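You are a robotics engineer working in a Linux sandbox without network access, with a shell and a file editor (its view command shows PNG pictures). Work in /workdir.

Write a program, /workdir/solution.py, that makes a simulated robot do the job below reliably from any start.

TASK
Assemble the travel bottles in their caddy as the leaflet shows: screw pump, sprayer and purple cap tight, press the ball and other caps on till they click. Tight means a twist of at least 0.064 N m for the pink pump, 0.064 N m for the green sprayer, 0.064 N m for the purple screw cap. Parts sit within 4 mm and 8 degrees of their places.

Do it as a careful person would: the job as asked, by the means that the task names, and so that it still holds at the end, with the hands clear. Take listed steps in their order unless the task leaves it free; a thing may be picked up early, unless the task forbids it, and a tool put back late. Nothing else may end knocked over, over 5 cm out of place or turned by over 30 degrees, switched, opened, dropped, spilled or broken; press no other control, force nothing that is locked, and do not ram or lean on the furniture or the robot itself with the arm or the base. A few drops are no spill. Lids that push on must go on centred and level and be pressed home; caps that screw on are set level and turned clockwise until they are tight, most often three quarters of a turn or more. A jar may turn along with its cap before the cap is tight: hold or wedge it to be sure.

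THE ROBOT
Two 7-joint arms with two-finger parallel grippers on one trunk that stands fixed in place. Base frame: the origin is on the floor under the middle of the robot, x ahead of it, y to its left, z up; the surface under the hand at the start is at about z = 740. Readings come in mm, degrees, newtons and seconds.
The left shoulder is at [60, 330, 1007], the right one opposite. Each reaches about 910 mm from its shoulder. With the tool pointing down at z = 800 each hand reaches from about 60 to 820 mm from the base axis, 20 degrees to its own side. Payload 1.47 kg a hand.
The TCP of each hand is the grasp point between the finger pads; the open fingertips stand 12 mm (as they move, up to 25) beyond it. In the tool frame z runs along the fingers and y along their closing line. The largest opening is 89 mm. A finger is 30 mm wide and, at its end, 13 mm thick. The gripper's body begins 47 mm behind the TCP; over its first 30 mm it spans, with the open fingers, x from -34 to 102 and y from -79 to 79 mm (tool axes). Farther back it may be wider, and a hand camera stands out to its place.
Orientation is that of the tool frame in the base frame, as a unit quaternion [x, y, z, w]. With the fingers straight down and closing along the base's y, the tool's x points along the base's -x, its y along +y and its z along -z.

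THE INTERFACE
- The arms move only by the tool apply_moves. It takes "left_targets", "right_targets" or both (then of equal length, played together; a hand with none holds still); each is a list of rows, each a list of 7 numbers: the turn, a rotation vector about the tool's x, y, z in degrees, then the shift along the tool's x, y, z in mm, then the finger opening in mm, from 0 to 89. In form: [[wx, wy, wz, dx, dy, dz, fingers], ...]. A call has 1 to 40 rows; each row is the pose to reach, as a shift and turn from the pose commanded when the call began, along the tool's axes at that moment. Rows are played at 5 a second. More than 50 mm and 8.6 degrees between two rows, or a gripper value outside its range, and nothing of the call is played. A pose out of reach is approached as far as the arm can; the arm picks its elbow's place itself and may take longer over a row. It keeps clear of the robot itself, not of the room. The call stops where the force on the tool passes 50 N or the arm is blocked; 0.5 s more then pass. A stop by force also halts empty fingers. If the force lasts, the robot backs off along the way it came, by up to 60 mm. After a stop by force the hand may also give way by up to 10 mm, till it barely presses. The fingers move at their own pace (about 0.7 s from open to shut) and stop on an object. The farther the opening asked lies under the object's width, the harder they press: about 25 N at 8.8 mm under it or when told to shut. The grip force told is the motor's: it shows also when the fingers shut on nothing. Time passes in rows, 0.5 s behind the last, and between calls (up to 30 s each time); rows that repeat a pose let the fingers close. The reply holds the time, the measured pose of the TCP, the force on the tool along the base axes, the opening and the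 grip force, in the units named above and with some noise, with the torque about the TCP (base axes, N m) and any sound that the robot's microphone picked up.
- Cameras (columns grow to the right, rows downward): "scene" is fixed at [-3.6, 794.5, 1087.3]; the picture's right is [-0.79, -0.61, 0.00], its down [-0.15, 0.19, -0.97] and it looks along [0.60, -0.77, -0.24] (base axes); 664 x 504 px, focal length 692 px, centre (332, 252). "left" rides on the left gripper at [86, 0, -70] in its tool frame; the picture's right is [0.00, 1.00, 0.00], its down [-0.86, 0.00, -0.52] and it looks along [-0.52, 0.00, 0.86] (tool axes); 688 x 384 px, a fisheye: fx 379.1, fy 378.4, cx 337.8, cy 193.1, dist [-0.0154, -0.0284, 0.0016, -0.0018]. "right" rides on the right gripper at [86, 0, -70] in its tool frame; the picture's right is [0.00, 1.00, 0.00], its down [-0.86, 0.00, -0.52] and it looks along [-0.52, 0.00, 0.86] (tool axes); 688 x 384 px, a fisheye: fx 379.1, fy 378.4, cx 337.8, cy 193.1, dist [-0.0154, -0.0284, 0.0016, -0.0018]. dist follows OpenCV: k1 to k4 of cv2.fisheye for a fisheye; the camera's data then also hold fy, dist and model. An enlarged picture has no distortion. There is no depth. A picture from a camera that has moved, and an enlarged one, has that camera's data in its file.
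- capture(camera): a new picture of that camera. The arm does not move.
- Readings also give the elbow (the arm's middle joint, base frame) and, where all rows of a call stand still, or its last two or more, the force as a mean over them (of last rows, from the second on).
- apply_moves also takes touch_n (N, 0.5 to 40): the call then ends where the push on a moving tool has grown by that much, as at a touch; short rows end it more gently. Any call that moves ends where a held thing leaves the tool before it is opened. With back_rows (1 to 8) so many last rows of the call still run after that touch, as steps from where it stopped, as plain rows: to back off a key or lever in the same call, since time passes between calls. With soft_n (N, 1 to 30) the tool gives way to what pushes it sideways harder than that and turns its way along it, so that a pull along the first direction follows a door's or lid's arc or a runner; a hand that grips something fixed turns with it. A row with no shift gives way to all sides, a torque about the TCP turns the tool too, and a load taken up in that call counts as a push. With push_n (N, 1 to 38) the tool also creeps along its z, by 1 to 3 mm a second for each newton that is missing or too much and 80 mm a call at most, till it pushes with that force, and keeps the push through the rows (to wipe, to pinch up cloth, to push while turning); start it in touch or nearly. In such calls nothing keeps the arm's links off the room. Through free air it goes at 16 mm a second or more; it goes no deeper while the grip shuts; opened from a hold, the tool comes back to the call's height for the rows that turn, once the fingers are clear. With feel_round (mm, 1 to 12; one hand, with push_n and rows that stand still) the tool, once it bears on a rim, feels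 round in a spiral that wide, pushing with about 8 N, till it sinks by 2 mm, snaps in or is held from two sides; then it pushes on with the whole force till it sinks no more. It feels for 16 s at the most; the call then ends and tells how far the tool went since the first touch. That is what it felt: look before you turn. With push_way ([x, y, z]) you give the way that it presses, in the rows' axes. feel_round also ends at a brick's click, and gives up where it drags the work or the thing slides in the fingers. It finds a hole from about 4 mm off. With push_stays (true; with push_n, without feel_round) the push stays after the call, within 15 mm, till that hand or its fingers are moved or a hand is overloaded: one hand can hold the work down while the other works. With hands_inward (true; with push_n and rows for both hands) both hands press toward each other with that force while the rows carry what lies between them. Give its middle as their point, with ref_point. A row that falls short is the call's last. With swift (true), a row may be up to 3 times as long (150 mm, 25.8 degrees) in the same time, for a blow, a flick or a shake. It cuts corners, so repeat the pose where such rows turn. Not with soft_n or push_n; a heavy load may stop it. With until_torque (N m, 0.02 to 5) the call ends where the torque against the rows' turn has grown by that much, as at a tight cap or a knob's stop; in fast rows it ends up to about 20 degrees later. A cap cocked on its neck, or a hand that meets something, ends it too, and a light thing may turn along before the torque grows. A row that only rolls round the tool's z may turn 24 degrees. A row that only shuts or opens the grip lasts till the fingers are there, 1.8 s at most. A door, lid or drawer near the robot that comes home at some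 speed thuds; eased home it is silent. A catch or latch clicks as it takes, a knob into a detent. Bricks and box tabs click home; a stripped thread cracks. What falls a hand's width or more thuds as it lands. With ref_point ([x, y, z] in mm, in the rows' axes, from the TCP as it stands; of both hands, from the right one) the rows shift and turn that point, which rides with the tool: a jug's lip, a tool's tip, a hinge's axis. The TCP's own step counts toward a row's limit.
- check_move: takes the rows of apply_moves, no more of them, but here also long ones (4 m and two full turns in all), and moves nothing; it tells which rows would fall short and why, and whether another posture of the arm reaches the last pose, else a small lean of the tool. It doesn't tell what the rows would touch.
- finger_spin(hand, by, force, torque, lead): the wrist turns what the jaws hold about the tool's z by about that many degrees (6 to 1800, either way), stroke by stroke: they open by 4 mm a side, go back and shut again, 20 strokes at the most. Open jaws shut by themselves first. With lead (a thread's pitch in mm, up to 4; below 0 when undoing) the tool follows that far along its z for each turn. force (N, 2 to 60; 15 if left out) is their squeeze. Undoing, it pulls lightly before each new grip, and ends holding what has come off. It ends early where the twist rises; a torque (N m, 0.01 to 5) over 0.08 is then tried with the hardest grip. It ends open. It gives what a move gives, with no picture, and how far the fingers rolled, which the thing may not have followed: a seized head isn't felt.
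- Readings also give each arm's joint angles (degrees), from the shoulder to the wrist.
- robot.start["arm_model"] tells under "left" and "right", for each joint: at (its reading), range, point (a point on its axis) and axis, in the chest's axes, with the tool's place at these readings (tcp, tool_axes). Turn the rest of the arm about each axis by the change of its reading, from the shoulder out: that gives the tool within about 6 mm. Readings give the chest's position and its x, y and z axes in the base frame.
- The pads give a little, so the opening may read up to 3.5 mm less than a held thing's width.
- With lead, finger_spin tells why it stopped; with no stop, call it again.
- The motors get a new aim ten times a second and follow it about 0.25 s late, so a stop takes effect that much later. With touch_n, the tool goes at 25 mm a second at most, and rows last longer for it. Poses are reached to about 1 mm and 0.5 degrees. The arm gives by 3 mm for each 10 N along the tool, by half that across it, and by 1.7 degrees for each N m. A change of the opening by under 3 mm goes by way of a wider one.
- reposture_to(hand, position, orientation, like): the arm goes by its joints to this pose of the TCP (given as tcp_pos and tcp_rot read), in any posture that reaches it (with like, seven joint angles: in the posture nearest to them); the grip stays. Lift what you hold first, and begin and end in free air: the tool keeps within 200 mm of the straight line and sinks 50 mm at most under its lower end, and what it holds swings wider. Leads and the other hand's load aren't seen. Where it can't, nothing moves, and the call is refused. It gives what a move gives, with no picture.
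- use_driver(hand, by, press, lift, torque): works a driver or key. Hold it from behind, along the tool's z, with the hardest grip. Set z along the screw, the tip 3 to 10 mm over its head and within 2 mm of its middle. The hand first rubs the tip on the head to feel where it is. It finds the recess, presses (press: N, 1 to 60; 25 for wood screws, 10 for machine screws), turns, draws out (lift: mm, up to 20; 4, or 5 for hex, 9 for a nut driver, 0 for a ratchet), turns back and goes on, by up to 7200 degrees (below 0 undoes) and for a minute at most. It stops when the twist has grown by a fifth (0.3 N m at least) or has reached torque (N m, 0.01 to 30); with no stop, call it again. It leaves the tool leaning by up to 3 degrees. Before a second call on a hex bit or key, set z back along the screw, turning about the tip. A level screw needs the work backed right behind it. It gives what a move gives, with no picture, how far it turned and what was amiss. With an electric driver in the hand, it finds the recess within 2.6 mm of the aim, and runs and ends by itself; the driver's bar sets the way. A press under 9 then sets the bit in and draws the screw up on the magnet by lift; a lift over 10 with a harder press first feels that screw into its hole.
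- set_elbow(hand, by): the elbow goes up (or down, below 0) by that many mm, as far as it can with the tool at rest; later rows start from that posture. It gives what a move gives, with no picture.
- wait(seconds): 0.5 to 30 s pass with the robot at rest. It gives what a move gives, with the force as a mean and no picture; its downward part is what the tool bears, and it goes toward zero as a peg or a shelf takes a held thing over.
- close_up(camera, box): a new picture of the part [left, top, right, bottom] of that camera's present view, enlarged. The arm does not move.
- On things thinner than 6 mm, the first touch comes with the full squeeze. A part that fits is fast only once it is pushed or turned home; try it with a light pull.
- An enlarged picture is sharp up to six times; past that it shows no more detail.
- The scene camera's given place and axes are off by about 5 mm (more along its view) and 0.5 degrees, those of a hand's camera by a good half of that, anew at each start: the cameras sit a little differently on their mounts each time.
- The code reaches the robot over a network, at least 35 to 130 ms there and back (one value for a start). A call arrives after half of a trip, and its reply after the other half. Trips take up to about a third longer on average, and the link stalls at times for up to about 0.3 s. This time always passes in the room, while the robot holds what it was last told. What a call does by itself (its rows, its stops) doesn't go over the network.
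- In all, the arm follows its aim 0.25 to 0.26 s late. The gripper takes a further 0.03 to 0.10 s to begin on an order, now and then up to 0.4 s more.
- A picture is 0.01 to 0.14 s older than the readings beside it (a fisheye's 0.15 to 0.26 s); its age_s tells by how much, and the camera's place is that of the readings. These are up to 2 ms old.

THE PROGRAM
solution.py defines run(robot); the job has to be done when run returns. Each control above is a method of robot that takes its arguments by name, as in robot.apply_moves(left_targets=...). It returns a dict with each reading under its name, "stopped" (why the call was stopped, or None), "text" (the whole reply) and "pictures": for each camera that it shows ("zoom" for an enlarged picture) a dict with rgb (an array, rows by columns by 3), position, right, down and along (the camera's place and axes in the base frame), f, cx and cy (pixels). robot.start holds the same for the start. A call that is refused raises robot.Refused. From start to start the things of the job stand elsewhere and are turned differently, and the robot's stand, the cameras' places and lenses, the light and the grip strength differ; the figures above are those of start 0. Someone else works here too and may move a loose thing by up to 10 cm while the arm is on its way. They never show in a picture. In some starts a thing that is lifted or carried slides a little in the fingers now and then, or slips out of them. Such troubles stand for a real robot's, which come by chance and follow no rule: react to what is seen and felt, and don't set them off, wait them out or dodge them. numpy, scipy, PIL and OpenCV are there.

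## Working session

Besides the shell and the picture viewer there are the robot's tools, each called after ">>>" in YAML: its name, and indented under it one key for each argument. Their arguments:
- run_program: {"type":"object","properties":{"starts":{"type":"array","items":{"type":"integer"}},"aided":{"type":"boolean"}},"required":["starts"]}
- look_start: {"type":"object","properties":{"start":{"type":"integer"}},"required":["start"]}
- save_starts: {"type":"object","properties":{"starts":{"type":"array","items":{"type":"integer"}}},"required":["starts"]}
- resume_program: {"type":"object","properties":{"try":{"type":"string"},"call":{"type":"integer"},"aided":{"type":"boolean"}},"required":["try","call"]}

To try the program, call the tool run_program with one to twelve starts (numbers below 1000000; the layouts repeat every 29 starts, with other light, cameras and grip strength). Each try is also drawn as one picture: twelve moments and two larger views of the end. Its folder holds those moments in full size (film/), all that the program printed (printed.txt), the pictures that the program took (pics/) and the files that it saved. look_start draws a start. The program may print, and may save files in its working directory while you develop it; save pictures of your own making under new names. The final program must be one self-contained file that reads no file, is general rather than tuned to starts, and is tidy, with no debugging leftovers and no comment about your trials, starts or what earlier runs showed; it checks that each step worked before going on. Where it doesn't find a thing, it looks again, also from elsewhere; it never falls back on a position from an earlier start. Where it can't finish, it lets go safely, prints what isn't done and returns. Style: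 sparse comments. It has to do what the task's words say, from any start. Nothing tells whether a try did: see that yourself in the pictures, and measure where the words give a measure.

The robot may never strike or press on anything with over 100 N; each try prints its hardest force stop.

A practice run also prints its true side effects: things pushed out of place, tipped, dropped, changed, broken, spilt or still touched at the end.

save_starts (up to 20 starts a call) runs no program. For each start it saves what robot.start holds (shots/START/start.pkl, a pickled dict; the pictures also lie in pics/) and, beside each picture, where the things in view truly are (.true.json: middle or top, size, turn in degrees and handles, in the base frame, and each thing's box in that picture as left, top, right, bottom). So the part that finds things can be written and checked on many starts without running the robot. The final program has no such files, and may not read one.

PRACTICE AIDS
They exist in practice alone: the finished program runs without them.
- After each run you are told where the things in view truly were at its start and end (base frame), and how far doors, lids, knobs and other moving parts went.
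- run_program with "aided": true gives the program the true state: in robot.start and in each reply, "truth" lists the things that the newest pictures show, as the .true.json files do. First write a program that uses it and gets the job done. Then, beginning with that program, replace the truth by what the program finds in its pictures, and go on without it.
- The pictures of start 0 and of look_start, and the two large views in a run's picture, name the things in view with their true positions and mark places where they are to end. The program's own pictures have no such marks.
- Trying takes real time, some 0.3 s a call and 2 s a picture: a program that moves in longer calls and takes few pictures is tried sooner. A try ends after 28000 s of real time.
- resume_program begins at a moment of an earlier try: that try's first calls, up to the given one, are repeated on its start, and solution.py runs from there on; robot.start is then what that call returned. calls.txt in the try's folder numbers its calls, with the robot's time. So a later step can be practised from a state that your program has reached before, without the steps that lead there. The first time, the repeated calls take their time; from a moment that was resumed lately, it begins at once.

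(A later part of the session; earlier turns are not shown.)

```bash
cd /workdir/dev; cat p1_arm.py p2_shapes.py
```

```text
"""Assembles the travel bottle set: bottles into the caddy, pump, sprayer, ball, screw cap, press caps."""
import collections
import copy
import functools
import itertools

import cv2
import numpy as np
from scipy import ndimage
from scipy.optimize import least_squares
from scipy.spatial import ConvexHull
from scipy.spatial.transform import Rotation

UP = np.array([0.0, 0.0, 1.0])
DOWN_TOOL = np.diag([-1.0, 1.0, -1.0])
LENS = np.array([86.0, 0.0, -70.0])
ARM_REACH = 636.0
TABLE = 740.0

# log(red / green) and log(blue / green), with white at zero
CHROMA = {'white': (0.0, 0.0), 'felt': (-0.11, 0.14), 'wood': (0.10, -0.16), 'pink': (0.44, 0.17),
          'green': (-0.42, -0.15), 'purple': (0.16, 0.40), 'lilac': (0.11, 0.26)}
LAYERS = [*CHROMA, 'dark', 'light']
CUPS = {'pink': -59.5, 'green': 0.0, 'purple': 59.5}
HOLDER = (-75.5, 0.0, 11.0)
SLANTS = (0, 180, *(side * slant for slant in (20, 35, 45, 55, 70, 80, 90, 100, 110, 135, 160) for side in (1, -1)))
# hand poses of a survey: x and y from the board's middle, z, the camera's bearing, the lean
SURVEY = ((40, 220, 1030, -135, 0), (120, 150, 1070, 0, 30), (-120, 300, 1030, 0, 30), (-120, 220, 1070, 45, 15),
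          (40, 220, 1070, 45, 0))
EASY_JOINTS = [-80.0, 25.0, 120.0, 115.0, -20.0, 80.0, 20.0]
COMFORT, PATIENCE = 8.0, 7
PRESS, SCREW_PUSH, TIGHT = 16.0, 13.0, 0.10


class Trouble(Exception):
    """A step did not go as planned."""


def unit(v):
    v = np.asarray(v, float)
    return v / np.sqrt((v * v).sum(-1, keepdims=True) + 1e-18)


def cross(a, b):
    return a.take([1, 2, 0], -1) * b.take([2, 0, 1], -1) - a.take([2, 0, 1], -1) * b.take([1, 2, 0], -1)


def turn(rotvec):
    return Rotation.from_rotvec(rotvec, degrees=True).as_matrix()


def rotvec(matrix):
    return Rotation.from_matrix(matrix).as_rotvec(degrees=True)


def heading(degrees):
    a = np.radians(degrees)
    return np.stack([np.cos(a), np.sin(a), np.zeros_like(a)], -1)


def bearing(v):
    return np.degrees(np.arctan2(v[..., 1], v[..., 0]))


def wrap(degrees):
    return (degrees + 180.0) % 360.0 - 180.0


def angle(a, b):
    return np.degrees(np.arccos(np.clip(np.sum(unit(a) * unit(b), -1), -1, 1)))


def swing(a, b):
    """Rotation vector of the shortest turn from direction a to direction b."""
    return unit(cross(a, b)) * np.asarray(angle(a, b))[..., None]


def alike(axes, R, degrees):
    return np.einsum('...ij,ij->...', axes, R) > 1 + 2 * np.cos(np.radians(degrees))


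def attitude(yaw, lean=(0.0, 0.0, 0.0)):
    """Tool axes: pointing down with the camera towards the bearing yaw, then leant by a rotation vector."""
    return turn(lean) @ turn(np.multiply.outer(np.asarray(yaw) - 180.0, UP)) @ DOWN_TOOL


def yaw_and_lean(R):
    lean = swing(-UP, R[..., :, 2])
    return bearing(np.einsum('...ji,...j->...i', turn(lean), R[..., :, 0])), lean


def fingertip(opening):
    """How far the fingertips stand beyond the TCP; they swing on 55 mm links."""
    return np.sqrt(55.0 ** 2 - (opening / 2 - 9.0) ** 2) - 30.0


class Arm:
    def __init__(self, job, side):
        self.job, self.robot, self.side = job, job.robot, side
        self.sign = 1.0 if side == 'left' else -1.0
        start = self.robot.start
        self.shoulder = np.array(start['chest position']) + start['arm_model'][side]['point'][0]
        self.aim_p, self.aim_R = self.pose()
        self.opening = 89.0
        self.mount, self.cast = np.zeros(6), np.zeros(2)
        self.first_view = View(self, start['pictures'][side])
        self.part = self.load = None

    def reading(self, name):
        return self.job.reply[f'{self.side}_{name}']

    def pose(self):
        return np.array(self.reading('tcp_pos')), Rotation.from_quat(self.reading('tcp_rot')).as_matrix()

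    def outward(self, p):
        return bearing(np.asarray(p) - self.shoulder)

    def stretch(self, p, R):
        """Distance from the shoulder to the wrist for a tool pose."""
        z = R[..., :, 2]
        d = p - 247.0 * z - self.shoulder
        along = np.sum(d * z, -1)
        across = np.linalg.norm(d - along[..., None] * z, axis=-1)
        return np.hypot(across - 76.0, along)

    def wrist(self, p, R, near=0.0):
        """The camera's bearing from the outward direction; the last joint ends at about half a turn."""
        return near + wrap(yaw_and_lean(R)[0] - self.outward(p) - near)

    def wrist_now(self):
        return self.wrist(self.aim_p, self.aim_R, self.sign * self.reading('joint angles')[6])

    def cramped(self):
        return max(map(abs, self.reading('joint angles')[:5:2])) > 145.0 or self.reading('elbow')[2] < 1100.0

    def unwind(self):
        """Rises, and goes by the joints to a posture that leaves them room on all sides."""
        if self.aim_p[2] < 980.0:
            self.go(self.drawn_in(np.array([*self.aim_p[:2], 990.0]), self.aim_R))
        p = np.array([430.0, 130.0 * self.sign, 1040.0])
        R = attitude(self.outward(p))
        for _ in range(2):
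            try:
                reply = self.job.call('reposture_to', hand=self.side, position=p.tolist(), like=EASY_JOINTS,
                                      orientation=Rotation.from_matrix(R).as_quat().tolist())
                self.arrived((p, R), reply)
                return
            except self.robot.Refused:
                self.go(p, R)

    def drawn_in(self, p, R, least=0.0):
        """The point, moved towards the shoulder till it is in easy reach."""
        points = p - np.arange(least, 400.0, 10.0)[:, None] * heading(self.outward(p))
        return points[np.argmax(self.stretch(points, R) < ARM_REACH - 12)]

    def path(self, goals, step=48.0):
        """Poses from the present aim through the goals, never turning through the last joint's stop."""
        p0, R0, w0 = self.aim_p, self.aim_R, self.wrist_now()
        poses = []
        for p1, R1 in goals:
            w1 = self.wrist(p1, R1, w0)
            if abs(w1) > 172 and abs(w1) > abs(w0) + 5:
                w1 = wrap(w1)
            yaw0, yaw1 = self.outward(p0) + w0, self.outward(p1) + w1
            lean0, lean1 = yaw_and_lean(R0)[1], yaw_and_lean(R1)[1]
            tilt = np.linalg.norm(lean1 - lean0)
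            n = int(max(np.linalg.norm(p1 - p0) / step, tilt / 6.0)) + 1
            spare = np.sqrt(max((8.0 * n) ** 2 - tilt ** 2, 0.0)) * (1.0 if tilt < 1 else 0.7)
            roll = np.sign(yaw1 - yaw0) * max(abs(yaw1 - yaw0) - spare, 0.0)
            if abs(roll) > 16:
                rolls = int(abs(roll) / 23.0) + 1
            else:
                n, roll, rolls = n + int(np.ceil(abs(roll) / 4.0)), 0.0, 0
            first = p0[2] >= p1[2] - 20 and abs(w1) < abs(w0) or p0[2] > p1[2] + 20
            if first:
                poses += [(p0, attitude(yaw0 + roll * k / rolls, lean0)) for k in range(1, rolls + 1)]
            a, b = (yaw0 + roll, yaw1) if first else (yaw0, yaw1 - roll)
            for t in np.arange(1, n + 1) / n:
                poses.append((p0 + t * (p1 - p0), attitude(a + t * (b - a), lean0 + t * (lean1 - lean0))))
            if not first:
                poses += [(p1, attitude(b + roll * k / rolls, lean1)) for k in range(1, rolls + 1)]
            p0, R0, w0 = p1, R1, w1
        return poses

    def rows(self, poses):
        rows, last = [], np.zeros(3)
        for p, R in poses:
            short = rotvec(self.aim_R.T @ R)
            last = min((short, short - 360.0 * unit(short)), key=lambda r: np.linalg.norm(r - last))
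            rows.append([*last.tolist(), *(self.aim_R.T @ (p - self.aim_p)).tolist(), float(self.opening)])
        return rows

    def can_follow(self, poses):
        picked = poses[::-(len(poses) // 40 + 1)][::-1]
        try:
            reply = self.robot.check_move(**{f'{self.side}_targets': self.rows(picked)})
        except self.robot.Refused:
            return False
        return 'fall short' not in reply['text']

    def play(self, poses, **options):
        """Runs the poses; returns why they were cut short, or None."""
        for k in range(0, len(poses), 40):
            chunk = poses[k:k + 40]
            reply = self.job.call('apply_moves', **{f'{self.side}_targets': self.rows(chunk)}, **options)
            cut = self.arrived(chunk[-1], reply, 'push_n' in options)
            if cut:
                return cut
        return None

    def arrived(self, goal, reply, pushed=False):
        """Keeps track of the commanded pose, which the rows of the next call start from."""
        p, R = self.pose()
        cut = reply['stopped'] or ('out of reach' if f'{self.side} hand out of reach' in reply['text'] else None)
        self.aim_p, self.aim_R = goal
        if cut or pushed:
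            self.aim_p = p
            if angle(R[:, 0], self.aim_R[:, 0]) > 0.5 or angle(R[:, 2], self.aim_R[:, 2]) > 1.0:
                self.aim_R = R
        elif np.linalg.norm(self.reading('contact_force')) < 2.5:
            miss = p - self.aim_p
            self.aim_p = self.aim_p + np.where(abs(miss) > 3.0, 0.8, 0.2) * miss
            slant = rotvec(R @ self.aim_R.T)
            self.aim_R = turn(slant * (1.0 if np.linalg.norm(slant) > 1.0 else 0.3)) @ self.aim_R
        return cut

    def go(self, p=None, R=None, step=48.0, **options):
        goal = (self.aim_p if p is None else np.asarray(p, float), self.aim_R if R is None else R)
        return self.play(self.path([goal], step), **options)

    def steer(self, p, R=None, **options):
        """Like go, but reckoned from where the tool really is."""
        now_p, now_R = self.pose()
        return self.go(self.aim_p + p - now_p, None if R is None else R @ now_R.T @ self.aim_R, **options)

    def trim(self, p, tolerance):
        for _ in range(5):
            miss = p - self.pose()[0]
            size = np.linalg.norm(miss * [1, 1, 0.5])
            if size < tolerance:
                return
            self.play([(self.aim_p + miss * (0.9 if size > 1.5 else 0.5), self.aim_R)] * 2)

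    def rolled(self, degrees, step):
        count = int(np.ceil(degrees / step))
        return [(self.aim_p, self.aim_R @ turn(degrees * k / count * UP)) for k in range(1, count + 1)]

    def push(self, force, rows, **options):
        """Creeps straight down with that force."""
        return self.play([(self.aim_p, self.aim_R)] * min(int(rows), 40), push_n=force,
                         push_way=(-self.aim_R[2]).tolist(), **options)

    def grip(self, opening):
        self.opening = opening
        self.play([(self.aim_p, self.aim_R)])
        return self.reading('width')

    def grips(self, part):
        return -4.0 < self.reading('width') - 2 * part.radius < 2.5

    def held(self):
        p, R = self.pose()
        return self.load.at(p + R @ self.load.p, R @ self.load.R)

    def hold(self, part):
        """Notes how a part lies in the hand; the pads centre it."""
        p, R = self.pose()
        axis = unit(R.T @ part.axis * [1, 0, 1])
        middle = np.mean(part.grip)
        self.load = part.at(R.T @ (part.point(middle * UP) - p) * [1, 0, 1] - axis * middle, upright(axis))

    def points(self):
        if self.load is None:
            return hand_points(max(round(self.opening), 10))
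        return np.concatenate([hand_points(self.load.spread), self.load.point(self.load.skin)])

    def look(self, points=None):
        """A picture from the hand camera, enlarged to the points if there are any."""
        self.job.call('wait', seconds=0.5)
        if points is None:
            return View(self, self.job.call('capture', camera=self.side)['pictures'][self.side])
        (p, R), first = self.pose(), self.first_view
        pixels, size = first.project(first.p + (points - p) @ R @ first.R.T), first.rgb.shape[1::-1]
        low = np.clip(pixels.min(0) - 30, 0, np.subtract(size, 60))
        high = np.clip(pixels.max(0) + 30, low + 60, size)
        reply = self.job.call('close_up', camera=self.side, box=[int(v) for v in (*low, *high)])
        return View(self, reply['pictures']['zoom'])


def within(points, low, high):
    x, y, z = np.moveaxis(points, -1, 0)
    return (x > low[0]) & (x < high[0]) & (y > low[1]) & (y < high[1]) & (z > low[2]) & (z < high[2])


class Solid:
    """A convex piece of a thing. 'dark' and 'light' are flat marks, such as a mouth; no colour means not looked for."""

    def __init__(self, colour, corners):
        self.colour, self.corners = colour, np.array(corners, float)
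        self.planes = np.unique(ConvexHull(self.corners).equations.round(4), axis=0)
        self.low, self.high = self.corners.min(0), self.corners.max(0)

    def gap(self, points, far):
        """Distance of points from the piece, up to far; negative inside."""
        gaps = np.full(points.shape[:-1], far, np.float32)
        near = within(points, self.low - far, self.high + far)
        gaps[near] = np.minimum((points[near] @ self.planes[:, :3].T + self.planes[:, 3]).max(-1), far)
        return gaps

    def hit(self, eye, rays):
        rate = rays @ self.planes[:, :3].T + 1e-12
        t = -(self.planes[:, :3] @ eye + self.planes[:, 3]) / rate
        enter, leave = np.where(rate < 0, t, 0.0).max(-1), np.where(rate > 0, t, np.inf).min(-1)
        return np.where(enter < leave, enter, np.inf)

    def outline(self, eye, spacing):
        """Points of the silhouette as seen from eye, and their outward normals."""
        d = self.corners - eye
        along = unit(unit(d).mean(0))
        a = unit(cross(along, np.array([0.31, 0.83, 0.46])))
        flat = d @ np.array([a, cross(along, a)]).T / np.maximum(d @ along, 1.0)[:, None]
        order = cv2.convexHull(flat.astype(np.float32), returnPoints=False)[:, 0]
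        start, edge = d[order], d[np.roll(order, -1)] - d[order]
        normal = cross(edge, start)
        length = np.linalg.norm(normal, axis=1) / np.linalg.norm(start, axis=1)
        normal = unit(normal) * np.sign(-normal @ along)[:, None]
        ends = np.cumsum(length)
        count = int(ends[-1] / spacing) + 4
        s = (np.arange(count) + 0.5) * ends[-1] / count
        k = np.searchsorted(ends, s)
        return eye + start[k] + edge[k] * (1 - (ends[k] - s) / length[k])[:, None], normal[k]


def round_solid(colour, *rings, at=(0.0, 0.0)):
    circle = heading(np.arange(0.0, 360.0, 15.0)) * 1.005
    return Solid(colour, np.concatenate([circle * r + [*at, z] for z, r in rings]))


def disc(colour, z, r, at=(0.0, 0.0)):
    return round_solid(colour, (z - 0.05, r), (z + 0.05, r), at=at)


def box(colour, xs, ys, zs):
    return Solid(colour, [(x, y, z) for x in xs for y in ys for z in zs])


def rounded_rectangle(half_x, half_y, radius, z):
    directions = heading(np.arange(11.25, 360.0, 22.5))
    return np.sign(directions) * [half_x - radius, half_y - radius, 0] + directions * radius + z * UP


class Thing:
    """A rigid thing; p and R place its own frame, whose z is up when it stands as it should."""

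    def __init__(self, name, solids, spacing=2.5):
        self.name, self.solids, self.spacing = name, solids, spacing
        self.body = [s for s in solids if s.colour not in ('dark', 'light')]
        self.corners = np.concatenate([s.corners for s in self.body])
        self.middle = (self.corners.min(0) + self.corners.max(0)) / 2
        self.size = np.linalg.norm(self.corners - self.middle, axis=1).max()
        self.p, self.R = None, np.eye(3)

    @property
    def axis(self):
        return self.R[:, 2]

    @property
    def centre(self):
        return self.point(self.middle)

    def point(self, local):
        return self.p + np.asarray(local, float) @ self.R.T

    def local(self, points):
        return (points - self.p) @ self.R

    def at(self, p, R):
        twin = copy.copy(self)
        twin.p, twin.R = np.array(p, float), R
        return twin

    def gap(self, points, far=20.0):
        corners = self.point(self.corners)
        gaps = np.full(points.shape[:-1], far, np.float32)
        near = within(points, corners.min(0) - far, corners.max(0) + far)
        if near.any():
            local = self.local(points[near])
            gaps[near] = np.min([s.gap(local, far) for s in self.body], 0)
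        return gaps

    def hides(self, eye, points):
        rays, d = points - eye, self.centre - eye
        if np.linalg.norm(cross(unit(rays), d), axis=-1).min(initial=np.inf) > self.size:
            return np.zeros(len(points), bool)
        return np.min([s.hit(self.local(eye), rays @ self.R) for s in self.body], 0) < 0.99

    def outline(self, view, others=()):
        """The edges that show in a view: points, outward normals and the colour inside."""
        eye = self.local(view.eye)
        solids = [s for s in self.solids if s.colour]
        pieces = [s.outline(eye, self.spacing) for s in solids]
        points, normals = (np.concatenate(column) for column in zip(*pieces))
        colours = np.repeat([LAYERS.index(s.colour) for s in solids], [len(p) for p, _ in pieces])
        rays = points + 0.8 * normals - eye
        shown = np.ones(len(points), bool)
        for solid in (s for s in self.body if s.colour):
            t = solid.hit(eye, rays)
            shown &= np.where(colours == LAYERS.index(solid.colour), np.isinf(t), t > 1 - 2.5 / np.linalg.norm(eye))
        points, normals = self.point(points), normals @ self.R.T
        shown &= view.clear(points)
        for other in others:
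            shown[shown] = ~other.hides(view.eye, (points + 0.8 * normals)[shown])
        return points[shown], normals[shown], colours[shown]
```

```bash
cd /workdir/dev; cat p3_view.py p4_things.py
```

```text
class View:
    """One picture of a hand camera."""

    def __init__(self, arm, picture):
        self.arm, self.rgb = arm, picture['rgb']
        self.given_eye = np.array(picture['position'])
        self.given_axes = np.array([picture[k] for k in ('right', 'down', 'along')])
        self.p, self.R = arm.pose()
        self.focal = np.array([picture['f'], picture.get('fy', picture['f'])])
        self.centre = np.array([picture['cx'], picture['cy']])
        self.dist = np.array(picture['dist'], float) if picture.get('model') == 'fisheye' else None
        self.layers = {}
        self.place()
        self.mask = np.zeros(self.rgb.shape[:2], np.uint8)
        self.mask[4:-4, 4:-4] = 255
        self.cover(finger_boxes(arm.reading('width')))

    def cover(self, pieces):
        """Leaves out what lies behind convex pieces, given by their corners in the tool frame."""
        for corners in pieces:
            uv = self.project(self.p + corners @ self.R.T).clip(-5000, 5000).astype(np.int32)
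            cv2.fillConvexPoly(self.mask, cv2.convexHull(uv), 0)

    def place(self):
        self.eye = self.given_eye + self.R @ self.arm.mount[:3]
        self.axes = self.given_axes @ turn(self.R @ self.arm.mount[3:]).T

    def project(self, points):
        d = np.asarray(points - self.eye, np.float32).reshape(-1, 3)
        x, y, z = self.axes.astype(np.float32) @ d.T
        if self.dist is None:
            scale = 1 / np.maximum(z, 1e-3)
        else:
            r = np.sqrt(x * x + y * y + 1e-9)
            t = np.minimum(np.arctan2(r, z), 1.25)
            (k1, k2, k3, k4), s = self.dist.tolist(), t * t
            scale = t * (1 + s * (k1 + s * (k2 + s * (k3 + s * k4)))) / r
        (fx, fy), (cx, cy) = self.focal.tolist(), self.centre.tolist()
        return np.stack([x * scale * fx + cx, y * scale * fy + cy], -1).reshape(*np.shape(points)[:-1], 2)

    def ground(self, pixels, z):
        q = (np.asarray(pixels, float) - self.centre) / self.focal
        if self.dist is not None:
            q = cv2.fisheye.undistortPoints(q.reshape(-1, 1, 2), np.eye(3), self.dist).reshape(q.shape)
        d = np.concatenate([q, np.ones_like(q[..., :1])], -1) @ self.axes
        return self.eye + d * (z - self.eye[2]) / np.minimum(d[..., 2:], -1e-3)

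    def pixel_size(self, point):
        return np.linalg.norm(point - self.eye) / self.focal[0]

    def sample(self, image, points):
        uv = self.project(points).reshape(-1, 2)
        padded = np.resize(uv, (len(uv) // 512 + 1, 512, 2))
        values = cv2.remap(image, padded, None, cv2.INTER_LINEAR, borderMode=cv2.BORDER_REPLICATE)
        return values.ravel()[:len(uv)].reshape(points.shape[:-1])

    def clear(self, points):
        return self.sample(self.mask, points) > 250

    def logs(self):
        return np.log(cv2.GaussianBlur(self.rgb.astype(np.float32), (0, 0), 0.7) + 8.0)

    def layer(self, colour):
        """Each pixel's share of a colour, or its darkness or lightness, from 0 to 255."""
        if colour not in self.layers:
            logs = self.logs()
            if colour in ('dark', 'light'):
                share = (logs.mean(-1) - 2.6) / 3.0
                share = share if colour == 'light' else 1 - share
            else:
                chroma = logs[..., ::2] - logs[..., 1:2] - self.arm.cast.astype(np.float32)
                own = np.array(CHROMA[colour], np.float32)
                rivals = [np.array(c, np.float32) for name, c in CHROMA.items()
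                          if name not in (colour, 'lilac') and {name, colour} != {'lilac', 'purple'}]
                share = 2 * np.min([(chroma - c) @ ((own - c) / np.sum((own - c) ** 2)) for c in rivals], 0) - 0.5
            self.layers[colour] = (share.clip(0, 1) * 255).astype(np.uint8)
        return self.layers[colour]

    def share(self, colour, points):
        return self.sample(self.layer(colour), points) / (50.0 if colour in ('dark', 'light') else 255.0)

    def shares(self, colours, points):
        """Like share, with a layer's number for each entry of the first axis."""
        values = np.zeros(points.shape[:-1], np.float32)
        for k in np.unique(colours):
            values[colours == k] = self.share(LAYERS[k], points[colours == k])
        return values


def finger_boxes(opening):
    tip, w = fingertip(opening), opening / 2
    spans = ((16.0, (w - 0.5, w + 15.0), (tip - 42.0, tip + 1.0)), (14.0, (w, w + 36.0), (-48.0, tip - 30.0)))
    return [np.array([(x, side * y, z) for x in (-half, half) for y in ys for z in zs])
            for half, ys, zs in spans for side in (-1, 1)]


def colour_cast(views):
    """The camera's chroma of white, from the blue felt and the table in its pictures."""
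    logs = np.concatenate([v.logs()[::3, ::3].reshape(-1, 3) for v in views])
    logs = logs[(logs[:, 1] > 4.1) & (logs.max(1) < 5.5)]
    edges = np.arange(-0.605, 0.61, 0.01)
    counts = ndimage.gaussian_filter(np.histogram2d(*(logs[:, ::2] - logs[:, 1:2]).T, [edges, edges])[0], 1.0)
    both = (counts * np.roll(counts, (-20, 29), (0, 1)) ** 0.3)[35:59, 63:85]
    felt = np.array(np.unravel_index(both.argmax(), both.shape)) + [-25, 3]
    return felt / 100.0 - CHROMA['felt']


def felt_matches(views, board):
    """Pixel pairs that show the same spot of the felt in two views."""
    grid = board.point(np.stack([*np.mgrid[-300:300, -160:160], np.zeros((600, 320))], -1))
    maps = []
    for view in views:
        light = view.sample(view.logs().mean(-1), grid)
        felt = (ndimage.uniform_filter(view.share('felt', grid), 5) > 0.5) & view.clear(grid)
        maps.append((cv2.GaussianBlur(light, (0, 0), 0.8) - cv2.GaussianBlur(light, (0, 0), 3.0),
                     cv2.erode(felt.astype(np.uint8), np.ones((37, 37)))))
    matches = []
    for i, j in zip(*np.triu_indices(len(views), 1)):
        spots = np.argwhere((maps[i][1] & maps[j][1])[34:-34:16, 34:-34:16]) * 16 + 34
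        pairs = []
        for r, c in spots[::len(spots) // 30 + 1]:
            fit = cv2.matchTemplate(maps[j][0][r - 34:r + 35, c - 34:c + 35], maps[i][0][r - 16:r + 17, c - 16:c + 17],
                                    cv2.TM_CCOEFF_NORMED)
            a, b = np.unravel_index(fit.argmax(), fit.shape)
            if fit[a, b] > 0.45 and 0 < a < 36 and 0 < b < 36:
                shift = [a - 18 + peak(*fit[a - 1:a + 2, b]), b - 18 + peak(*fit[a, b - 1:b + 2]), 0]
                pairs.append((grid[r, c], grid[r, c] + board.R @ shift))
        if pairs:
            pairs = np.array(pairs)
            matches.append((views[i], views[i].project(pairs[:, 0]), views[j], views[j].project(pairs[:, 1])))
    return matches


def peak(before, top, after):
    return (after - before) / np.maximum(2 * (2 * top - before - after), 1e-6)


def calibrate(arms, views, board):
    """Finds how the cameras really sit on the hands, and the height of the felt."""
    matches = felt_matches(views, board)
    height = board.p[2]

    def misses(x):
        for arm, mount in zip(arms, x[:-1].reshape(-1, 6)):
            arm.mount = mount * [1, 1, 1, 0.1, 0.1, 0.1]
        for view in views:
            view.place()
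        gaps = [(a.ground(u, height + x[-1]) - b.ground(v, height + x[-1]))[:, :2].ravel() for a, u, b, v in matches]
        return np.concatenate(gaps + [0.1 * x])

    best = least_squares(misses, np.zeros(6 * len(arms) + 1), loss='soft_l1', f_scale=0.3, max_nfev=30).x
    misses(best)
    board.p[2] = height + best[-1]


def edges(thing, view, reach, others=()):
    """For each edge point of the thing: the offset to the best edge in the picture, and that edge's contrast."""
    points, normals, colours = thing.outline(view, others)
    if not len(points):
        return points, normals, np.zeros(0), np.zeros(0)
    step = reach / 8
    wide = int(np.clip(np.ceil(2.5 * view.pixel_size(thing.centre) / step), 3, 24))
    offsets = (np.arange(-9 - wide, 9 + wide) + 0.5) * step
    sums = np.pad(view.shares(colours, points[:, None] + offsets[:, None] * normals[:, None]), ((0, 0), (1, 0))).cumsum(1)
    contrast = (2 * sums[:, wide:-wide] - sums[:, :-2 * wide] - sums[:, 2 * wide:]) / wide
    k = (contrast * (1 - 0.3 * np.linspace(-1, 1, 19) ** 2))[:, 1:-1].argmax(1) + 1
    before, top, after = (contrast[np.arange(len(k)), k + d] for d in (-1, 0, 1))
    return points, normals, (k - 9 + peak(before, top, after).clip(-1, 1)) * step, top.clip(0, 1)


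def fit(thing, views, reaches=(6, 4, 2.5, 1.5), shift=10.0, twist=15.0, others=(), axes=np.eye(3)):
    """Moves the thing onto its edges in the views. shift and twist: how far it may be off, along and about the axes."""
    loose = np.concatenate([np.broadcast_to(shift, 3), np.radians(np.broadcast_to(twist, 3)), [0.25]])
    moved = np.zeros(7)
    for reach in reaches if views else ():
        centre = thing.centre
        found = [edges(thing, view, reach, others) for view in views]
        points, normals, offset, contrast = (np.concatenate(column) for column in zip(*found))
        noise = np.concatenate([np.full(len(f[0]), 0.3 + v.pixel_size(centre)) for f, v in zip(found, views)])
        rows = np.column_stack([normals @ axes, cross(points - centre, normals) @ axes, np.ones(len(points))])
        step, moved[6] = np.zeros(7), 0.0
        for tolerance in (1.0, 0.5, 0.3):
            weight = (contrast / noise) ** 2 / (1 + ((offset - rows @ step) / (tolerance * reach)) ** 2)
            step = np.linalg.solve((rows.T * weight) @ rows + np.diag(loose ** -2.0),
                                   (rows.T * weight) @ offset - moved / loose ** 2)
        moved += step
        rotation = turn(np.degrees(axes @ step[3:6]))
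        thing.p, thing.R = centre + axes @ step[:3] + rotation @ (thing.p - centre), rotation @ thing.R
    return likeness(thing, views, others)


def likeness(thing, views, others=(), reach=1.0):
    """How well the thing's edges show where it is thought to be, from 0 to 1."""
    contrast = np.concatenate([edges(thing, view, reach, others)[3] for view in views] + [np.zeros(8)])
    return contrast.mean()


def sweep(thing, views, turns, shifts, blur):
    """The best of many placings of the thing: turned to each of turns about its centre, then shifted."""
    centre, tried = thing.centre, []
    for R in turns:
        twin = thing.at(centre - R @ thing.middle, R)
        twin.spacing = thing.spacing * 2.5
        total, count = np.zeros(len(shifts)), 8
        for view in views:
            points, normals, colours = twin.outline(view)
            probes = points[:, None, None] + shifts[:, None] + np.array([[-blur], [blur]]) * normals[:, None, None]
            values = view.shares(colours, probes)
            total, count = total + (values[..., 0] - values[..., 1]).clip(-0.3, 1).sum(0), count + len(points)
        tried.append((total.max() / count, thing.at(twin.p + shifts[total.argmax()], R)))
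    return max(tried, key=lambda pair: pair[0])[1]


def lattice(half, step, heights=(0.0,)):
    line = np.arange(-half, half + 0.1, step)
    return np.array([(x, y, z) for x in line for y in line for z in heights])


class Part(Thing):
    """A round part. Its origin is the middle of its lower end (for a pump, of its collar).

    grip: the stretch of its axis that the fingers may hold; spread: their opening as they come and leave.
    entry, rest, home: its heights over the cup's floor where it begins to fit, sits loosely, and is fast."""

    def __init__(self, name, kind, colour, solids, radius, grip, heights, cup=None, screws=False):
        super().__init__(name, solids)
        self.kind, self.colour, self.cup, self.screws = kind, colour, cup or colour, screws
        self.radius, self.grip, self.spread = radius, grip, round(2 * radius + 10)
        self.entry, self.rest, self.home = heights
        self.tried, self.shelved, self.handles, self.handled = [], [], [], False
        rings = [solid.corners.reshape(-1, 24, 3)[:, ::3] for solid in self.body]
        self.skin = np.concatenate([np.linspace(a, b, int((b - a)[0, 2] / 8) + 2)
                                    for solid in rings for a, b in zip(solid, solid[1:])]).reshape(-1, 3)
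        self.middle = np.mean(grip) * UP
        self.size = np.linalg.norm(self.corners - self.middle, axis=1).max()

    def variants(self):
        """The part as it is held to be put on, then as it may be held in tight places, only to be moved."""
        twins = [self]
        for margin in (10, 5):
            for radius, grip in [(self.radius, self.grip)] * (margin < 10) + self.handles:
                twins.append(self.at(self.p, self.R))
                twins[-1].radius, twins[-1].grip, twins[-1].spread = radius, grip, round(2 * radius + margin)
        return twins


def make_bottle(colour):
    solids = [round_solid(colour, (0, 16.5), (0.5, 17), (59, 17), (62, 14)), round_solid(colour, (62, 8.5), (76, 8.5)),
              disc('dark', 76, 6)]
    return Part(f'{colour} bottle', 'bottle', colour, solids, 17.0, (2.0, 59.0), (24.0, 0.0, 0.0))


def make_pump(name, colour, head):
    solids = [round_solid(colour, (0, 12.5), (17.5, 12.5)), round_solid('white', (-50.5, 1.6), (-8, 1.6)),
              round_solid('white', (-9, 1.6), (-5.5, 3.4), (0, 3.4)), round_solid('white', (17.5, 9.6), (24.5, 9.6)),
              round_solid('white', (head[0], 6.2), (head[1], 6.2))]
    pump = Part(name, 'pump', colour, solids, 12.5, (0.0, 17.5), (76.0, 69.5, 64.3), screws=True)
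    pump.handles = [(6.2, head), (1.6, (-50.0, -10.0))]
    return pump


def make_cap(name, colour, height, screws=False):
    solids = [round_solid(colour, (0, 12.5), (height - 1.5, 12.5), (height, 11.0)), disc('dark', 0, 10.0)]
    heights = (76.0, 70.0, 64.3) if screws else (88.8, 82.5, 81.8)
    return Part(name, 'cap', colour, solids, 12.5, (0.0, height - 1.5), heights, screws=screws)


def make_ball():
    solids = [round_solid('white', (7, 7.5), (15, 7.5), (18, 5.5)), round_solid('white', (0, 5.8), (7, 5.8))]
    return Part('roller ball', 'ball', 'white', solids, 7.5, (8.7, 14.3), (76.0, 69.0, 69.0), cup='purple')


def make_steps():
    """The parts, in the steps of the leaflet."""
    return [[make_bottle(colour) for colour in CUPS],
            [make_pump('pink pump', 'pink', (29.5, 39.5)), make_pump('green sprayer', 'green', (24.5, 37.5))],
            [make_ball()], [make_cap('purple screw cap', 'purple', 31.0, screws=True)],
            [make_cap('green cap', 'green', 26.0), make_cap('pink cap', 'pink', 28.0)]]


def make_caddy():
    solids = [box('white', (-92, 92), (-28, 28), (0, 4))]
    for colour, x in CUPS.items():
        solids += [round_solid('white', (4, 21), (28, 21), at=(x, 0)), box(colour, (x - 14, x + 14), (-26, -23), (4, 15)),
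                   disc('light', 28, 21, at=(x, 0)), disc('dark', 28, 18, at=(x, 0))]
    caddy = Thing('caddy', solids, 3.5)
    caddy.radius, caddy.spread = 21.0, 52
    return caddy


def make_board():
    return Thing('board', [box('felt', (-277.0, 277.0), (-137.0, 137.0), (-0.2, 0.0))], 12.0)


def make_rack():
    return Thing('rack', [box('white', (-95.5, 95.5), (-28, 28), (0, 4)), box('wood', (-30, 88), (-20, 20), (60, 64)),
                          box('wood', (-30, -25), (-20, 20), (4, 60)), box('wood', (83, 88), (-20, 20), (4, 60)),
                          round_solid('wood', (4, 10), (18, 10), at=HOLDER[:2])], 4.0)


def make_leaflet():
    return Thing('leaflet', [Solid('white', [(x, y, z) for y in (-210, 210) for x, z in ((0, 0), (96, 265), (192, 0))])], 12.0)


def make_basket():
    return Thing('basket', [Solid('white', np.concatenate([rounded_rectangle(150, 120, 25, 0),
                                                           rounded_rectangle(155, 125, 30, 90)])),
                            round_solid(None, (80, 95), (120, 80), (148, 40), at=(22, 8))], 12.0)


def make_shirt():
    return Thing('shirt', [box('lilac', (-172, 172), (-138, 138), (0, 39))], 12.0)


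def upright(axis):
    """Axes of a round part whose own axis points the given way."""
    return turn(swing(UP, unit(axis) + [1e-6, 0, 0]))


def joined(things):
    """Several things as one, in the frame of the first."""
    first = things[0]
    solids = [Solid(s.colour, first.local(t.point(s.corners))) for t in things for s in t.solids]
    return Thing(first.name, solids, first.spacing).at(first.p, first.R)
```

```bash
cd /workdir/dev; cat p5_scene.py p6_plan.py
```

```text
def votes(views, colour, points):
    """The share of the views that see a colour at each point."""
    seen = [view.clear(points) for view in views]
    return sum(view.share(colour, points) * s for view, s in zip(views, seen)) / (sum(seen) + 0.5)


def best_views(views, point, others, count=5):
    usable = [v for v in views if v.clear(point + lattice(20, 20)).mean() > 0.7
              and not any(t.hides(v.eye, point[None] + 8 * UP)[0] for t in others)]
    return sorted(usable, key=lambda v: v.pixel_size(point))[:count]


def yawed(angles):
    return turn(np.multiply.outer(np.asarray(angles, float), UP))


def tipped(tilt, step, span=360.0):
    return [upright(np.cos(np.radians(tilt)) * UP + np.sin(np.radians(tilt)) * h)
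            for h in heading(np.arange(0.0, span, step))]


FLAT = dict(shift=(20.0, 20.0, 0.01), twist=(0.01, 0.01, 10.0))


class Scene:
    """Where everything is; a thing that is in a hand or not yet found has no place."""

    def __init__(self):
        self.board, self.rack, self.caddy = make_board(), make_rack(), make_caddy()
        self.leaflet, self.basket, self.shirt = make_leaflet(), make_basket(), make_shirt()
        self.steps = make_steps()
        self.parts = sum(self.steps, [])
        self.mounted = []
        self.ball_out = False

    @property
    def table(self):
        return self.board.p[2] - 8.0

    def furniture(self):
        return [t for t in (self.leaflet, self.basket, self.shirt, self.rack) if t.p is not None]

    def things(self, *without):
        names = [t.name for t in without]
        return [t for t in (*self.furniture(), self.caddy, *self.parts) if t.p is not None and t.name not in names]

    def loose(self):
        return [part for part in self.parts if part not in self.mounted]

    def stack(self, cup):
        return [part for part in self.mounted if part.cup == cup]

    def foot(self, cup):
        stack = self.stack(cup)
        return stack[0].p if stack else self.caddy.point([CUPS[cup], 0.0, 4.0])

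    def seat(self, part):
        return part.at(self.foot(part.cup) + part.rest * UP, np.eye(3))

    def headroom(self, part):
        """How far over its seat a part is clear of what it goes on."""
        below = max(t.point(t.corners)[:, 2].max() for t in (self.caddy, *self.stack(part.cup)))
        return max(35.0, below + 16.0 - self.seat(part).p[2] - part.corners[:, 2].min())

    def inset(self, points):
        """How far points lie inside the board's edge."""
        x, y, _ = np.moveaxis(abs(self.board.local(points)), -1, 0)
        return np.minimum(280.0 - x, 140.0 - y)

    def floor(self, points):
        return self.table + 8.0 * (self.inset(points) > -1.0)

    def room(self, points, p, R, things, far=16.0):
        """For each tool pose, how near the points that ride with the tool come to anything."""
        if not len(p):
            return np.zeros(0)
        world = (p[:, None] + points @ R.swapaxes(1, 2)).astype(np.float32)
        low, high = world.min((0, 1)) - far, world.max((0, 1)) + far
        gaps = np.minimum(2.0 * (world[..., 2] - self.floor(world)) - 1.5, far)
        for thing in things:
            if (thing.centre + thing.size > low).all() and (thing.centre - thing.size < high).all():
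                gaps = np.minimum(gaps, thing.gap(world, far))
        return gaps.min(1)

    def field(self, step, height):
        """A grid over the board and its surroundings."""
        return self.board.point(np.stack(np.broadcast_arrays(*np.ogrid[-420:420:step, -260:290:step], height), -1))

    def find_board(self, views):
        grid = np.stack(np.broadcast_arrays(*np.ogrid[150:900:5, -550:600:5], TABLE + 8.0), -1)
        felt = ndimage.binary_opening(votes(views, 'felt', grid) > 0.4, iterations=2)
        labels, count = ndimage.label(ndimage.binary_dilation(felt, iterations=4))
        if not count:
            raise Trouble('the board is not in sight')
        spots = grid[felt & (labels == np.bincount(labels[felt]).argmax())][:, :2]
        centre, (a, b), slant = cv2.minAreaRect(spots.astype(np.float32))
        yaw = (slant if a > b else slant + 90.0) % 180.0 - 180.0
        self.board.p, self.board.R = np.array([*centre, TABLE + 8.0]), yawed(yaw)
        fit(self.board, views, (30, 15, 8, 4), **FLAT)

    def find_furniture(self, views):
        fit(self.board, views, (8, 4), **FLAT)
        for thing, offset, yaw in ((self.leaflet, (235, 20, -8), 0), (self.basket, (90, 475, -8), 0),
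                                   (self.shirt, (40, -495, -8), 0)):
            thing.p, thing.R = self.board.p + offset, yawed(yaw)
            found = sweep(thing, views, yawed(np.arange(-20, 21, 5)), lattice(80, 10), 8.0)
            fit(found, views, (12, 8, 4), **FLAT)
            thing.p, thing.R = found.p, found.R
        self.rack.p, self.rack.R = self.board.point([160, 85, 0]), self.board.R

    def find_rack(self, views):
        near, tried = best_views(views, self.rack.centre, []), []
        for span, step, slant in ((24, 4, 8), (104, 8, 32)):
            found = sweep(self.rack, near, yawed(np.arange(-slant, slant + 1, step)) @ self.rack.R, lattice(span, step), 3.0)
            tried.append((fit(found, near, (5, 3, 2), **FLAT), found))
            if tried[0][0] > 0.35:
                break
        found = max(tried, key=lambda pair: pair[0])[1]
        self.rack.p, self.rack.R = found.p, found.R

    def outside(self, points, things, margin):
        return np.min([t.gap(points, margin + 1) for t in things], 0) > margin

    def find_caddy(self, views):
        grid = self.field(4, 9.0)
        free = self.outside(grid - 7 * UP, self.furniture(), 0.0)
        probes = [(x, y, 'white') for x in (-86, -30, 30, 86) for y in (-21, 21)]
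        probes += [(x + dx, -25, colour) for colour, x in CUPS.items() for dx in (-7, 7)]
        maps = {c: ndimage.maximum_filter(votes(views, c, grid) * free, 2) for c in ('white', *CUPS)}
        turns = yawed(np.arange(0, 360, 4))
        scores = np.array([sum(np.roll(maps[c], -np.round((R @ [x, y, 0])[:2] / 4).astype(int), (0, 1))
                               for x, y, c in probes) for R in turns])
        k, *cell = np.unravel_index(scores.argmax(), scores.shape)
        self.shift_caddy(grid[tuple(cell)] - 9 * UP, self.board.R @ turns[k])
        near = best_views(views, self.caddy.centre, self.furniture(), 6)
        whole = joined([self.caddy, *self.mounted])
        whole = sweep(whole, near, yawed([-3, 0, 3]) @ whole.R, lattice(8, 2), 1.5)
        self.shift_caddy(whole.p, whole.R)
        self.check_caddy(near)
        for bottle in self.steps[0]:
            if bottle in self.mounted and likeness(bottle, near, self.things(bottle), 2.0) < 0.2:
                self.mounted = [part for part in self.mounted if part.cup != bottle.cup]

    def shift_caddy(self, p, R):
        for part in self.mounted:
            part.p = p + R @ self.caddy.local(part.p)
        self.caddy.p, self.caddy.R = p, R

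    def check_caddy(self, views, cup=None, doubtful=()):
        """Fits the caddy with all that it holds, then the bottle in one cup."""
        carried = [part for part in self.mounted if part not in doubtful]
        whole = joined([self.caddy, *carried])
        if fit(whole, views, others=[*doubtful, *self.things(self.caddy, *self.mounted)], **FLAT) < 0.25:
            raise Trouble('the caddy is not where it was')
        self.shift_caddy(whole.p, whole.R)
        parts = [part for part in carried if part.cup == cup]
        if parts:
            stack = joined(parts)
            if fit(stack, views, (2.5, 1.5, 1), (2, 2, 0.01), 0.01, [*doubtful, *self.things(*parts)]) < 0.25:
                raise Trouble(f'the {parts[0].name} is not in its cup')
            shift = stack.p - parts[0].p
            for part in self.stack(cup):
                part.p = part.p + shift

    def sits(self, part, foot):
        offset = part.p - foot
        return np.hypot(*offset[:2]) < 4 and angle(part.axis, UP) < 8 and part.home - 4 < offset[2] < part.rest + 3.5

    def check_mounted(self, views, part):
        """Fits a part that has been put on; returns how high it sits over the cup's floor."""
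        self.check_caddy(views, part.cup, [part])
        foot = self.caddy.point([CUPS[part.cup], 0.0, 4.0]) if part.kind == 'bottle' else self.foot(part.cup)
        twin = part.at(part.p, np.eye(3))
        if fit(twin, views, (7, 5, 3, 1.5), (0.3, 0.3, 8), 2, self.things(part)) < 0.2 or not self.sits(twin, foot):
            self.mounted.remove(part)
            raise Trouble(f'the {part.name} does not sit right')
        if part.kind != 'bottle':
            part.p = np.array([*foot[:2], twin.p[2]])
        return twin.p[2] - foot[2]

    def in_holder(self, part):
        return part.kind == 'ball' and np.linalg.norm(part.p - self.rack.point(HOLDER)) < 6

    def support(self, part):
        """The height that the fingers must stay over when they hold the part."""
        floor = self.floor(part.centre)
        return part.p[2] + 7.0 if part.kind == 'ball' and part.p[2] > floor + 9 and part.axis[2] > 0.9 else floor

    def check_loose(self, views, part):
        """Fits a part that stands or lies about; one view only tells how it has moved over the table."""
        others = self.things(part)
        if self.in_holder(part):
            whole = joined([self.rack, part])
            fit(whole, views, (4, 2.5, 1.5), (3, 3, 0.01), (0.01, 0.01, 0.3), self.things(part, self.rack))
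            part.p = whole.point(HOLDER)
            self.ball_out = likeness(part, views) < 0.2
            there = not self.ball_out
        elif len(views) == 1:
            there = fit(part, views, (4, 2.5, 1.5), (4, 4, 0.01), (0.01, 0.01, 3), others) > 0.25
        else:
            there = fit(part, views, others=others) > 0.3
            self.settle(views, part)
        if not there:
            raise Trouble(f'the {part.name} is not where it was')

    def settle(self, views, part):
        """Tells a cap's open end from its top, and sets a part square on the surface if the views allow it."""
        if part.kind == 'cap':
            ends = part.point([[0.0, 0.0, 0.0], [0.0, 0.0, part.corners[:, 2].max()]])
            if self.gloom(views, part, ends[1], part.axis) > self.gloom(views, part, ends[0], -part.axis):
                part.p, part.R = ends[1], upright(-part.axis)
        lying = part.kind == 'cap' and abs(part.axis[2]) < 0.4
        if part.kind != 'pump' and (lying or part.axis[2] > 0.9):
            R = upright(part.axis * [1, 1, 0] if lying else UP)
            twin = part.at(part.centre - R @ part.middle, R)
            twin.p[2] = self.floor(twin.centre) + lying * part.radius
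            others, sunk = self.things(part), abs(twin.centre[2] - part.centre[2])
            score = fit(twin, views, (2.5, 1.5), (5, 5, 0.3), (0.01, 0.01, 10), others)
            if sunk < 4 and (angle(twin.axis, part.axis) < 6 or score > 0.9 * likeness(part, views, others)):
                part.p, part.R = twin.p, twin.R

    def gloom(self, views, part, end, normal):
        """How much darker the middle of a cap's end is than its rim; an end that does not show counts as unsure."""
        ring = heading(np.arange(0.0, 360.0, 30.0)) @ part.R.T
        total, weights = 0.02, 0.1
        for view in views:
            facing = unit(view.eye - end) @ normal
            if facing > 0.25 and view.clear(end + 11 * ring).all():
                middle, rim = (view.share('dark', end + r * ring).mean() for r in (6.0, 11.0))
                weight = facing / view.pixel_size(end)
                total, weights = total + weight * (middle - rim), weights + weight
        return total / weights

    def spots(self, views, colour):
        """Places where the views agree on a colour, outside all that is known."""
        grid = np.array([self.field(5, height) for height in (4.0, 15.0, 40.0)])
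        agreed = votes(views, colour, grid) * self.outside(grid, self.things(), 2.0)
        agreed = ndimage.gaussian_filter(agreed, (0, 1, 1)).max(0)
        agreed *= (agreed == ndimage.maximum_filter(agreed, 3)) & self.outside(grid[1], self.furniture(), 5.0)
        spots = []
        while agreed.max() > 0.3 and len(spots) < 6:
            p = grid[0][np.unravel_index(agreed.argmax(), agreed.shape)]
            agreed[np.linalg.norm(grid[0] - p, axis=-1) < 20] = 0
            spots.append(np.array([*p[:2], self.floor(p)]))
        return spots

    def guesses(self, part, spot, views):
        """The part, fitted to the views in each of the ways it may rest near the spot."""
        radius = part.radius
        ways = {'bottle': [([np.eye(3)], 30.5), (tipped(88, 30), radius + 2), (tipped(45, 45), 36.0)],
                'pump': [(tipped(95, 20), radius), (tipped(120, 20), radius + 4)],
                'cap': [([np.eye(3)], 14.0), (tipped(90, 30), radius)],
                'ball': [([np.eye(3)], 11.0), (tipped(90, 30), radius)]}[part.kind]
        found = []
        for turns, height in ways:
            start = part.at(spot + height * UP - part.middle, np.eye(3))
            twin = sweep(start, views[:4], turns, lattice(radius, radius / 3, (-3.0, 3.0)), 2.5)
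            found.append((fit(twin, views, (7, 4, 2.5)), twin))
        return found

    def find_parts(self, views, wanted):
        for part in wanted:
            part.p = None
        for part in wanted:
            if part.kind == 'ball' and not self.ball_out:
                part.p, part.R = self.rack.point(HOLDER), np.eye(3)
        for colour in dict.fromkeys(part.colour for part in wanted if part.p is None):
            spots = self.spots(views, colour)
            for part in (part for part in wanted if part.colour == colour):
                known, tried = self.things(), []
                for spot in spots:
                    near = best_views(views, spot + 10 * UP, self.furniture())
                    if near and self.outside(spot + 12 * UP, known, -4.0):
                        tried += self.guesses(part, spot, near)
                tried = [(score, twin) for score, twin in tried if self.outside(twin.centre, known, 4.0)
                         and twin.point(twin.corners)[:, 2].min() > self.table - 5]
                if part.handled:
                    twin = self.seat(part)
                    tried.append((fit(twin, best_views(views, twin.centre, []), (7, 4, 2.5), others=known), twin))
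                score, twin = max(tried, key=lambda pair: pair[0], default=(0.0, None))
                if score > 0.2:
                    near = best_views(views, twin.centre, self.furniture(), 8)
                    fit(twin, near, (3, 2, 1.5))
                    part.p, part.R = twin.p, twin.R
                    self.settle(near, part)

    def shelves(self, part, arms):
        """Ways for a part to come down on the freest spots of the board."""
        grid = self.field(20, 0.0).reshape(-1, 3)
        grid = grid[self.inset(grid) > 40]
        room = np.min([t.gap(grid + 10 * UP, 100.0) for t in self.things(part)], 0)
        score = room - np.max([np.linalg.norm((grid - arm.shoulder)[:, :2], axis=1) for arm in arms], 0).clip(520) / 4
        for spot in part.shelved:
            score[np.linalg.norm(grid - spot, axis=1) < 60] -= 40
        places = []
        for _ in range(3):
            spot = grid[score.argmax()]
            score[np.linalg.norm(grid - spot, axis=1) < 70] = -np.inf
            places += [part.at(spot, np.eye(3))] * (part.kind != 'pump')
            places += [part.at(spot + (part.radius + 4.0) * UP - R @ part.middle, R) for R in tipped(90, 45)]
        return places


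def shell(xs, ys, zs, step):
    """Points on the faces of a box."""
    lines = [np.linspace(a, b, int(np.ceil(abs(b - a) / step)) + 1) for a, b in (xs, ys, zs)]
    grid = np.stack(np.meshgrid(*lines, indexing='ij'), -1)
    inner = np.zeros(grid.shape[:3], bool)
    inner[1:-1, 1:-1, 1:-1] = True
    return grid[~inner]


@functools.cache
def hand_points(opening, closing=0.0):
    """The surface of the closing fingers, the gripper, its camera and the room the wrist may take, in the tool frame."""
    tip, w = fingertip(opening), opening / 2
    wedge = shell((-15, 15), (0, 1), (0, 54), 7.5)
    wedge = np.concatenate([wedge, (wedge * [1, 0.5, 1])[(wedge[:, 1] > 0) & ((abs(wedge[:, 0]) == 15) | (wedge[:, 2] == 0))]])
    x, share, depth = wedge.T
    wedge = np.column_stack([x, w - closing / 2 + share * (13.0 + closing / 2 + 0.41 * depth), tip - depth])
    finger = np.concatenate([wedge, shell((-15, 15), (w + 8, w + 35), (tip - 70, tip - 54), 15),
                             shell((-8, 8), (w + 20, w + 36), (-85, -42), 16)])
    wrist = [r * heading(np.arange(0.0, 360.0, 10.0)) + z * UP
             for z, r in ((-180, 70), (-195, 100), (-205, 125), (-230, 135), (-260, 135), (-290, 135))]
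    return np.concatenate([finger, finger * [1, -1, 1], shell((-34, 34), (-50, 50), (-160, -47), 23),
                           shell((-55, -34), (-30, 30), (-118, -80), 21), shell((45, 102), (-15, 15), (-83, -57), 15), *wrist])


class Holds:
    """Ways for a part to lie between the pads: its place and axes in the tool frame, and a cost."""

    def __init__(self, p, R, cost):
        self.p, self.R, self.cost = np.array(p), np.array(R), np.array(cost)

    @classmethod
    def present(cls, arm):
        return cls([arm.load.p], [arm.load.R], [0.0])

    @classmethod
    def of(cls, part):
        tip, half = fingertip(2 * part.radius), (part.grip[1] - part.grip[0]) / 2
        step = max(2.5, half / 6)
        pad = shell((-15, 15), (part.radius, part.radius), (tip - 39, tip), 4.0)
        found = []
        for slant in SLANTS:
            R = turn([0.0, slant, 0.0]) @ DOWN_TOOL
            across, along = np.mgrid[-4:5, -8:9].reshape(2, -1, 1) * step
            middles = tip * UP + across * R[:, 0] + along * R[:, 2]
            x, _, z = np.moveaxis(middles[:, None] + np.arange(0.5 - half, half)[:, None] * R[:, 2], -1, 0)
            bite = np.minimum(np.minimum(15.0 - abs(x), tip - z), z - tip + 37.0)
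            length, bite = (bite > 1).sum(1), bite.max(1)
            origins = middles - R[:, 2] * np.mean(part.grip)
            fits = (length >= min(11, 1.2 * half)) & (bite >= (4.5 if part.radius > 7 else 2.4))
            fits &= origins[:, 2] + (part.corners @ R[2]).min() > -42
            fits[fits] = part.at(np.zeros(3), R).gap(pad - origins[fits, None], 1.0).min(1, initial=1.0) > -0.5
            costs = 1.5 * (1 - np.minimum(length / min(2 * half, 22), 1)) + np.maximum(9 - bite, 0) / 6
            costs += abs(across[:, 0]) / 12 * abs(np.cos(np.radians(slant))) ** 4 + 0.4 * (slant != 0)
            found += [(p, R, cost) for p, cost in zip(origins[fits], costs[fits])]
        return cls(*zip(*found))


def strain(arm, p, R):
    """A cost for tool poses that lean or come near the arm's limits."""
    lean = angle(R[:, :, 2], -UP)
    stretch, wrist = arm.stretch(p, R), abs(arm.wrist(p, R))
    spare = np.minimum(np.minimum(ARM_REACH - stretch, stretch - 200.0), p[:, 0] - 250.0 * R[:, 0, 2] - 160.0)
    cost = (lean / 45) ** 2 + np.maximum(50 - spare, 0) / 40 + (wrist / 140) ** 4
    return np.where((lean > 60) | (spare < 5) | (wrist > 160), np.inf, cost)


class Stances:
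    """The tool poses with which an arm has a part at a given place: one for each hold and each turn about its axis."""

    def __init__(self, scene, arm, part, holds, things, lift):
        self.scene, self.arm, self.part, self.things, self.lift = scene, arm, part, things, lift
        self.points = hand_points(part.spread, part.spread - 2 * part.radius)
        lying = abs(part.axis[2]) < 0.94
        level = unit(cross(UP, part.axis if lying else heading(arm.outward(part.p))))
        level = unit(level - (level @ part.axis) * part.axis)
        frames = np.column_stack([cross(level, part.axis), level, part.axis]) @ yawed(np.arange(0, 360, 7.5 if lying else 15))
        self.R = frames[None] @ holds.R.swapaxes(1, 2)[:, None]
        self.p = part.p - np.einsum('hsij,hj->hsi', self.R, holds.p)
        self.way = unit(UP - self.R[..., 2:, 1] * self.R[..., 1])
        hull = self.points[ConvexHull(self.points).vertices]
        lowest = self.p[..., 2] + (self.R[..., 2, :] @ hull.T).min(-1)
        open_ = (self.R[..., 2, 2] < -0.5) & (lowest > scene.support(part) + 1.4)
        self.cost = np.full(open_.shape, np.inf)
        if open_.any():
            p, R = self.p[open_], self.R[open_]
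            self.cost[open_] = np.maximum(strain(arm, p, R), strain(arm, p + lift * self.way[open_], R))
        self.checked = np.zeros(len(self.cost), bool)

    def check(self, hold):
        """Adds the cost of tight places on the way in."""
        for offset in (0.0, 0.3, 0.6, 1.0):
            left = np.isfinite(self.cost[hold])
            if self.checked[hold] or not left.any():
                break
            p = self.p[hold, left] + offset * self.lift * self.way[hold, left]
            room = self.scene.room(self.points, p, self.R[hold, left], self.things, 7.0)
            self.cost[hold, left] += np.where(room < 1.3, np.inf, (7.0 - room) / (6.0 if offset else 3.0))
        self.checked[hold] = True

    def pose(self, hold, spin=None):
        k = hold, self.cost[hold].argmin() if spin is None else spin
        return self.p[k], self.R[k], self.way[k] * self.lift

    def reached(self, hold, spin=None):
        """Asks the robot whether it reaches a pose; if not, strikes off all that are like it."""
        p, R, back = self.pose(hold, spin)
        self.arm.job.make_room(self.arm)
        over = self.arm.drawn_in(np.array([*p[:2], max(self.arm.aim_p[2], p[2] + 80)]), R)
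        if self.arm.can_follow(self.arm.path([(over, R), (p + back, R), (p, R)])):
            return True
        self.shun(R, np.inf)
        return False

    def shun(self, R, cost):
        self.cost[alike(self.R, R, 18.0)] += cost


def cheapest(holds, chains, limit=np.inf, confirm=True):
    """The best hold and chain of stances; a chain is all that one arm has to do with one hold."""
    while chains:
        totals = np.array([holds.cost + sum(s.cost.min(1) for s in chain) for chain in chains])
        k, hold = np.unravel_index(totals.argmin(), totals.shape)
        if not totals[k, hold] < limit:
            return None
        unchecked = [s for s in chains[k] if not s.checked[hold]]
        if unchecked:
            unchecked[0].check(hold)
        elif not confirm or all(s.reached(hold) for s in chains[k]):
            return totals[k, hold], hold, chains[k]
    return None
```

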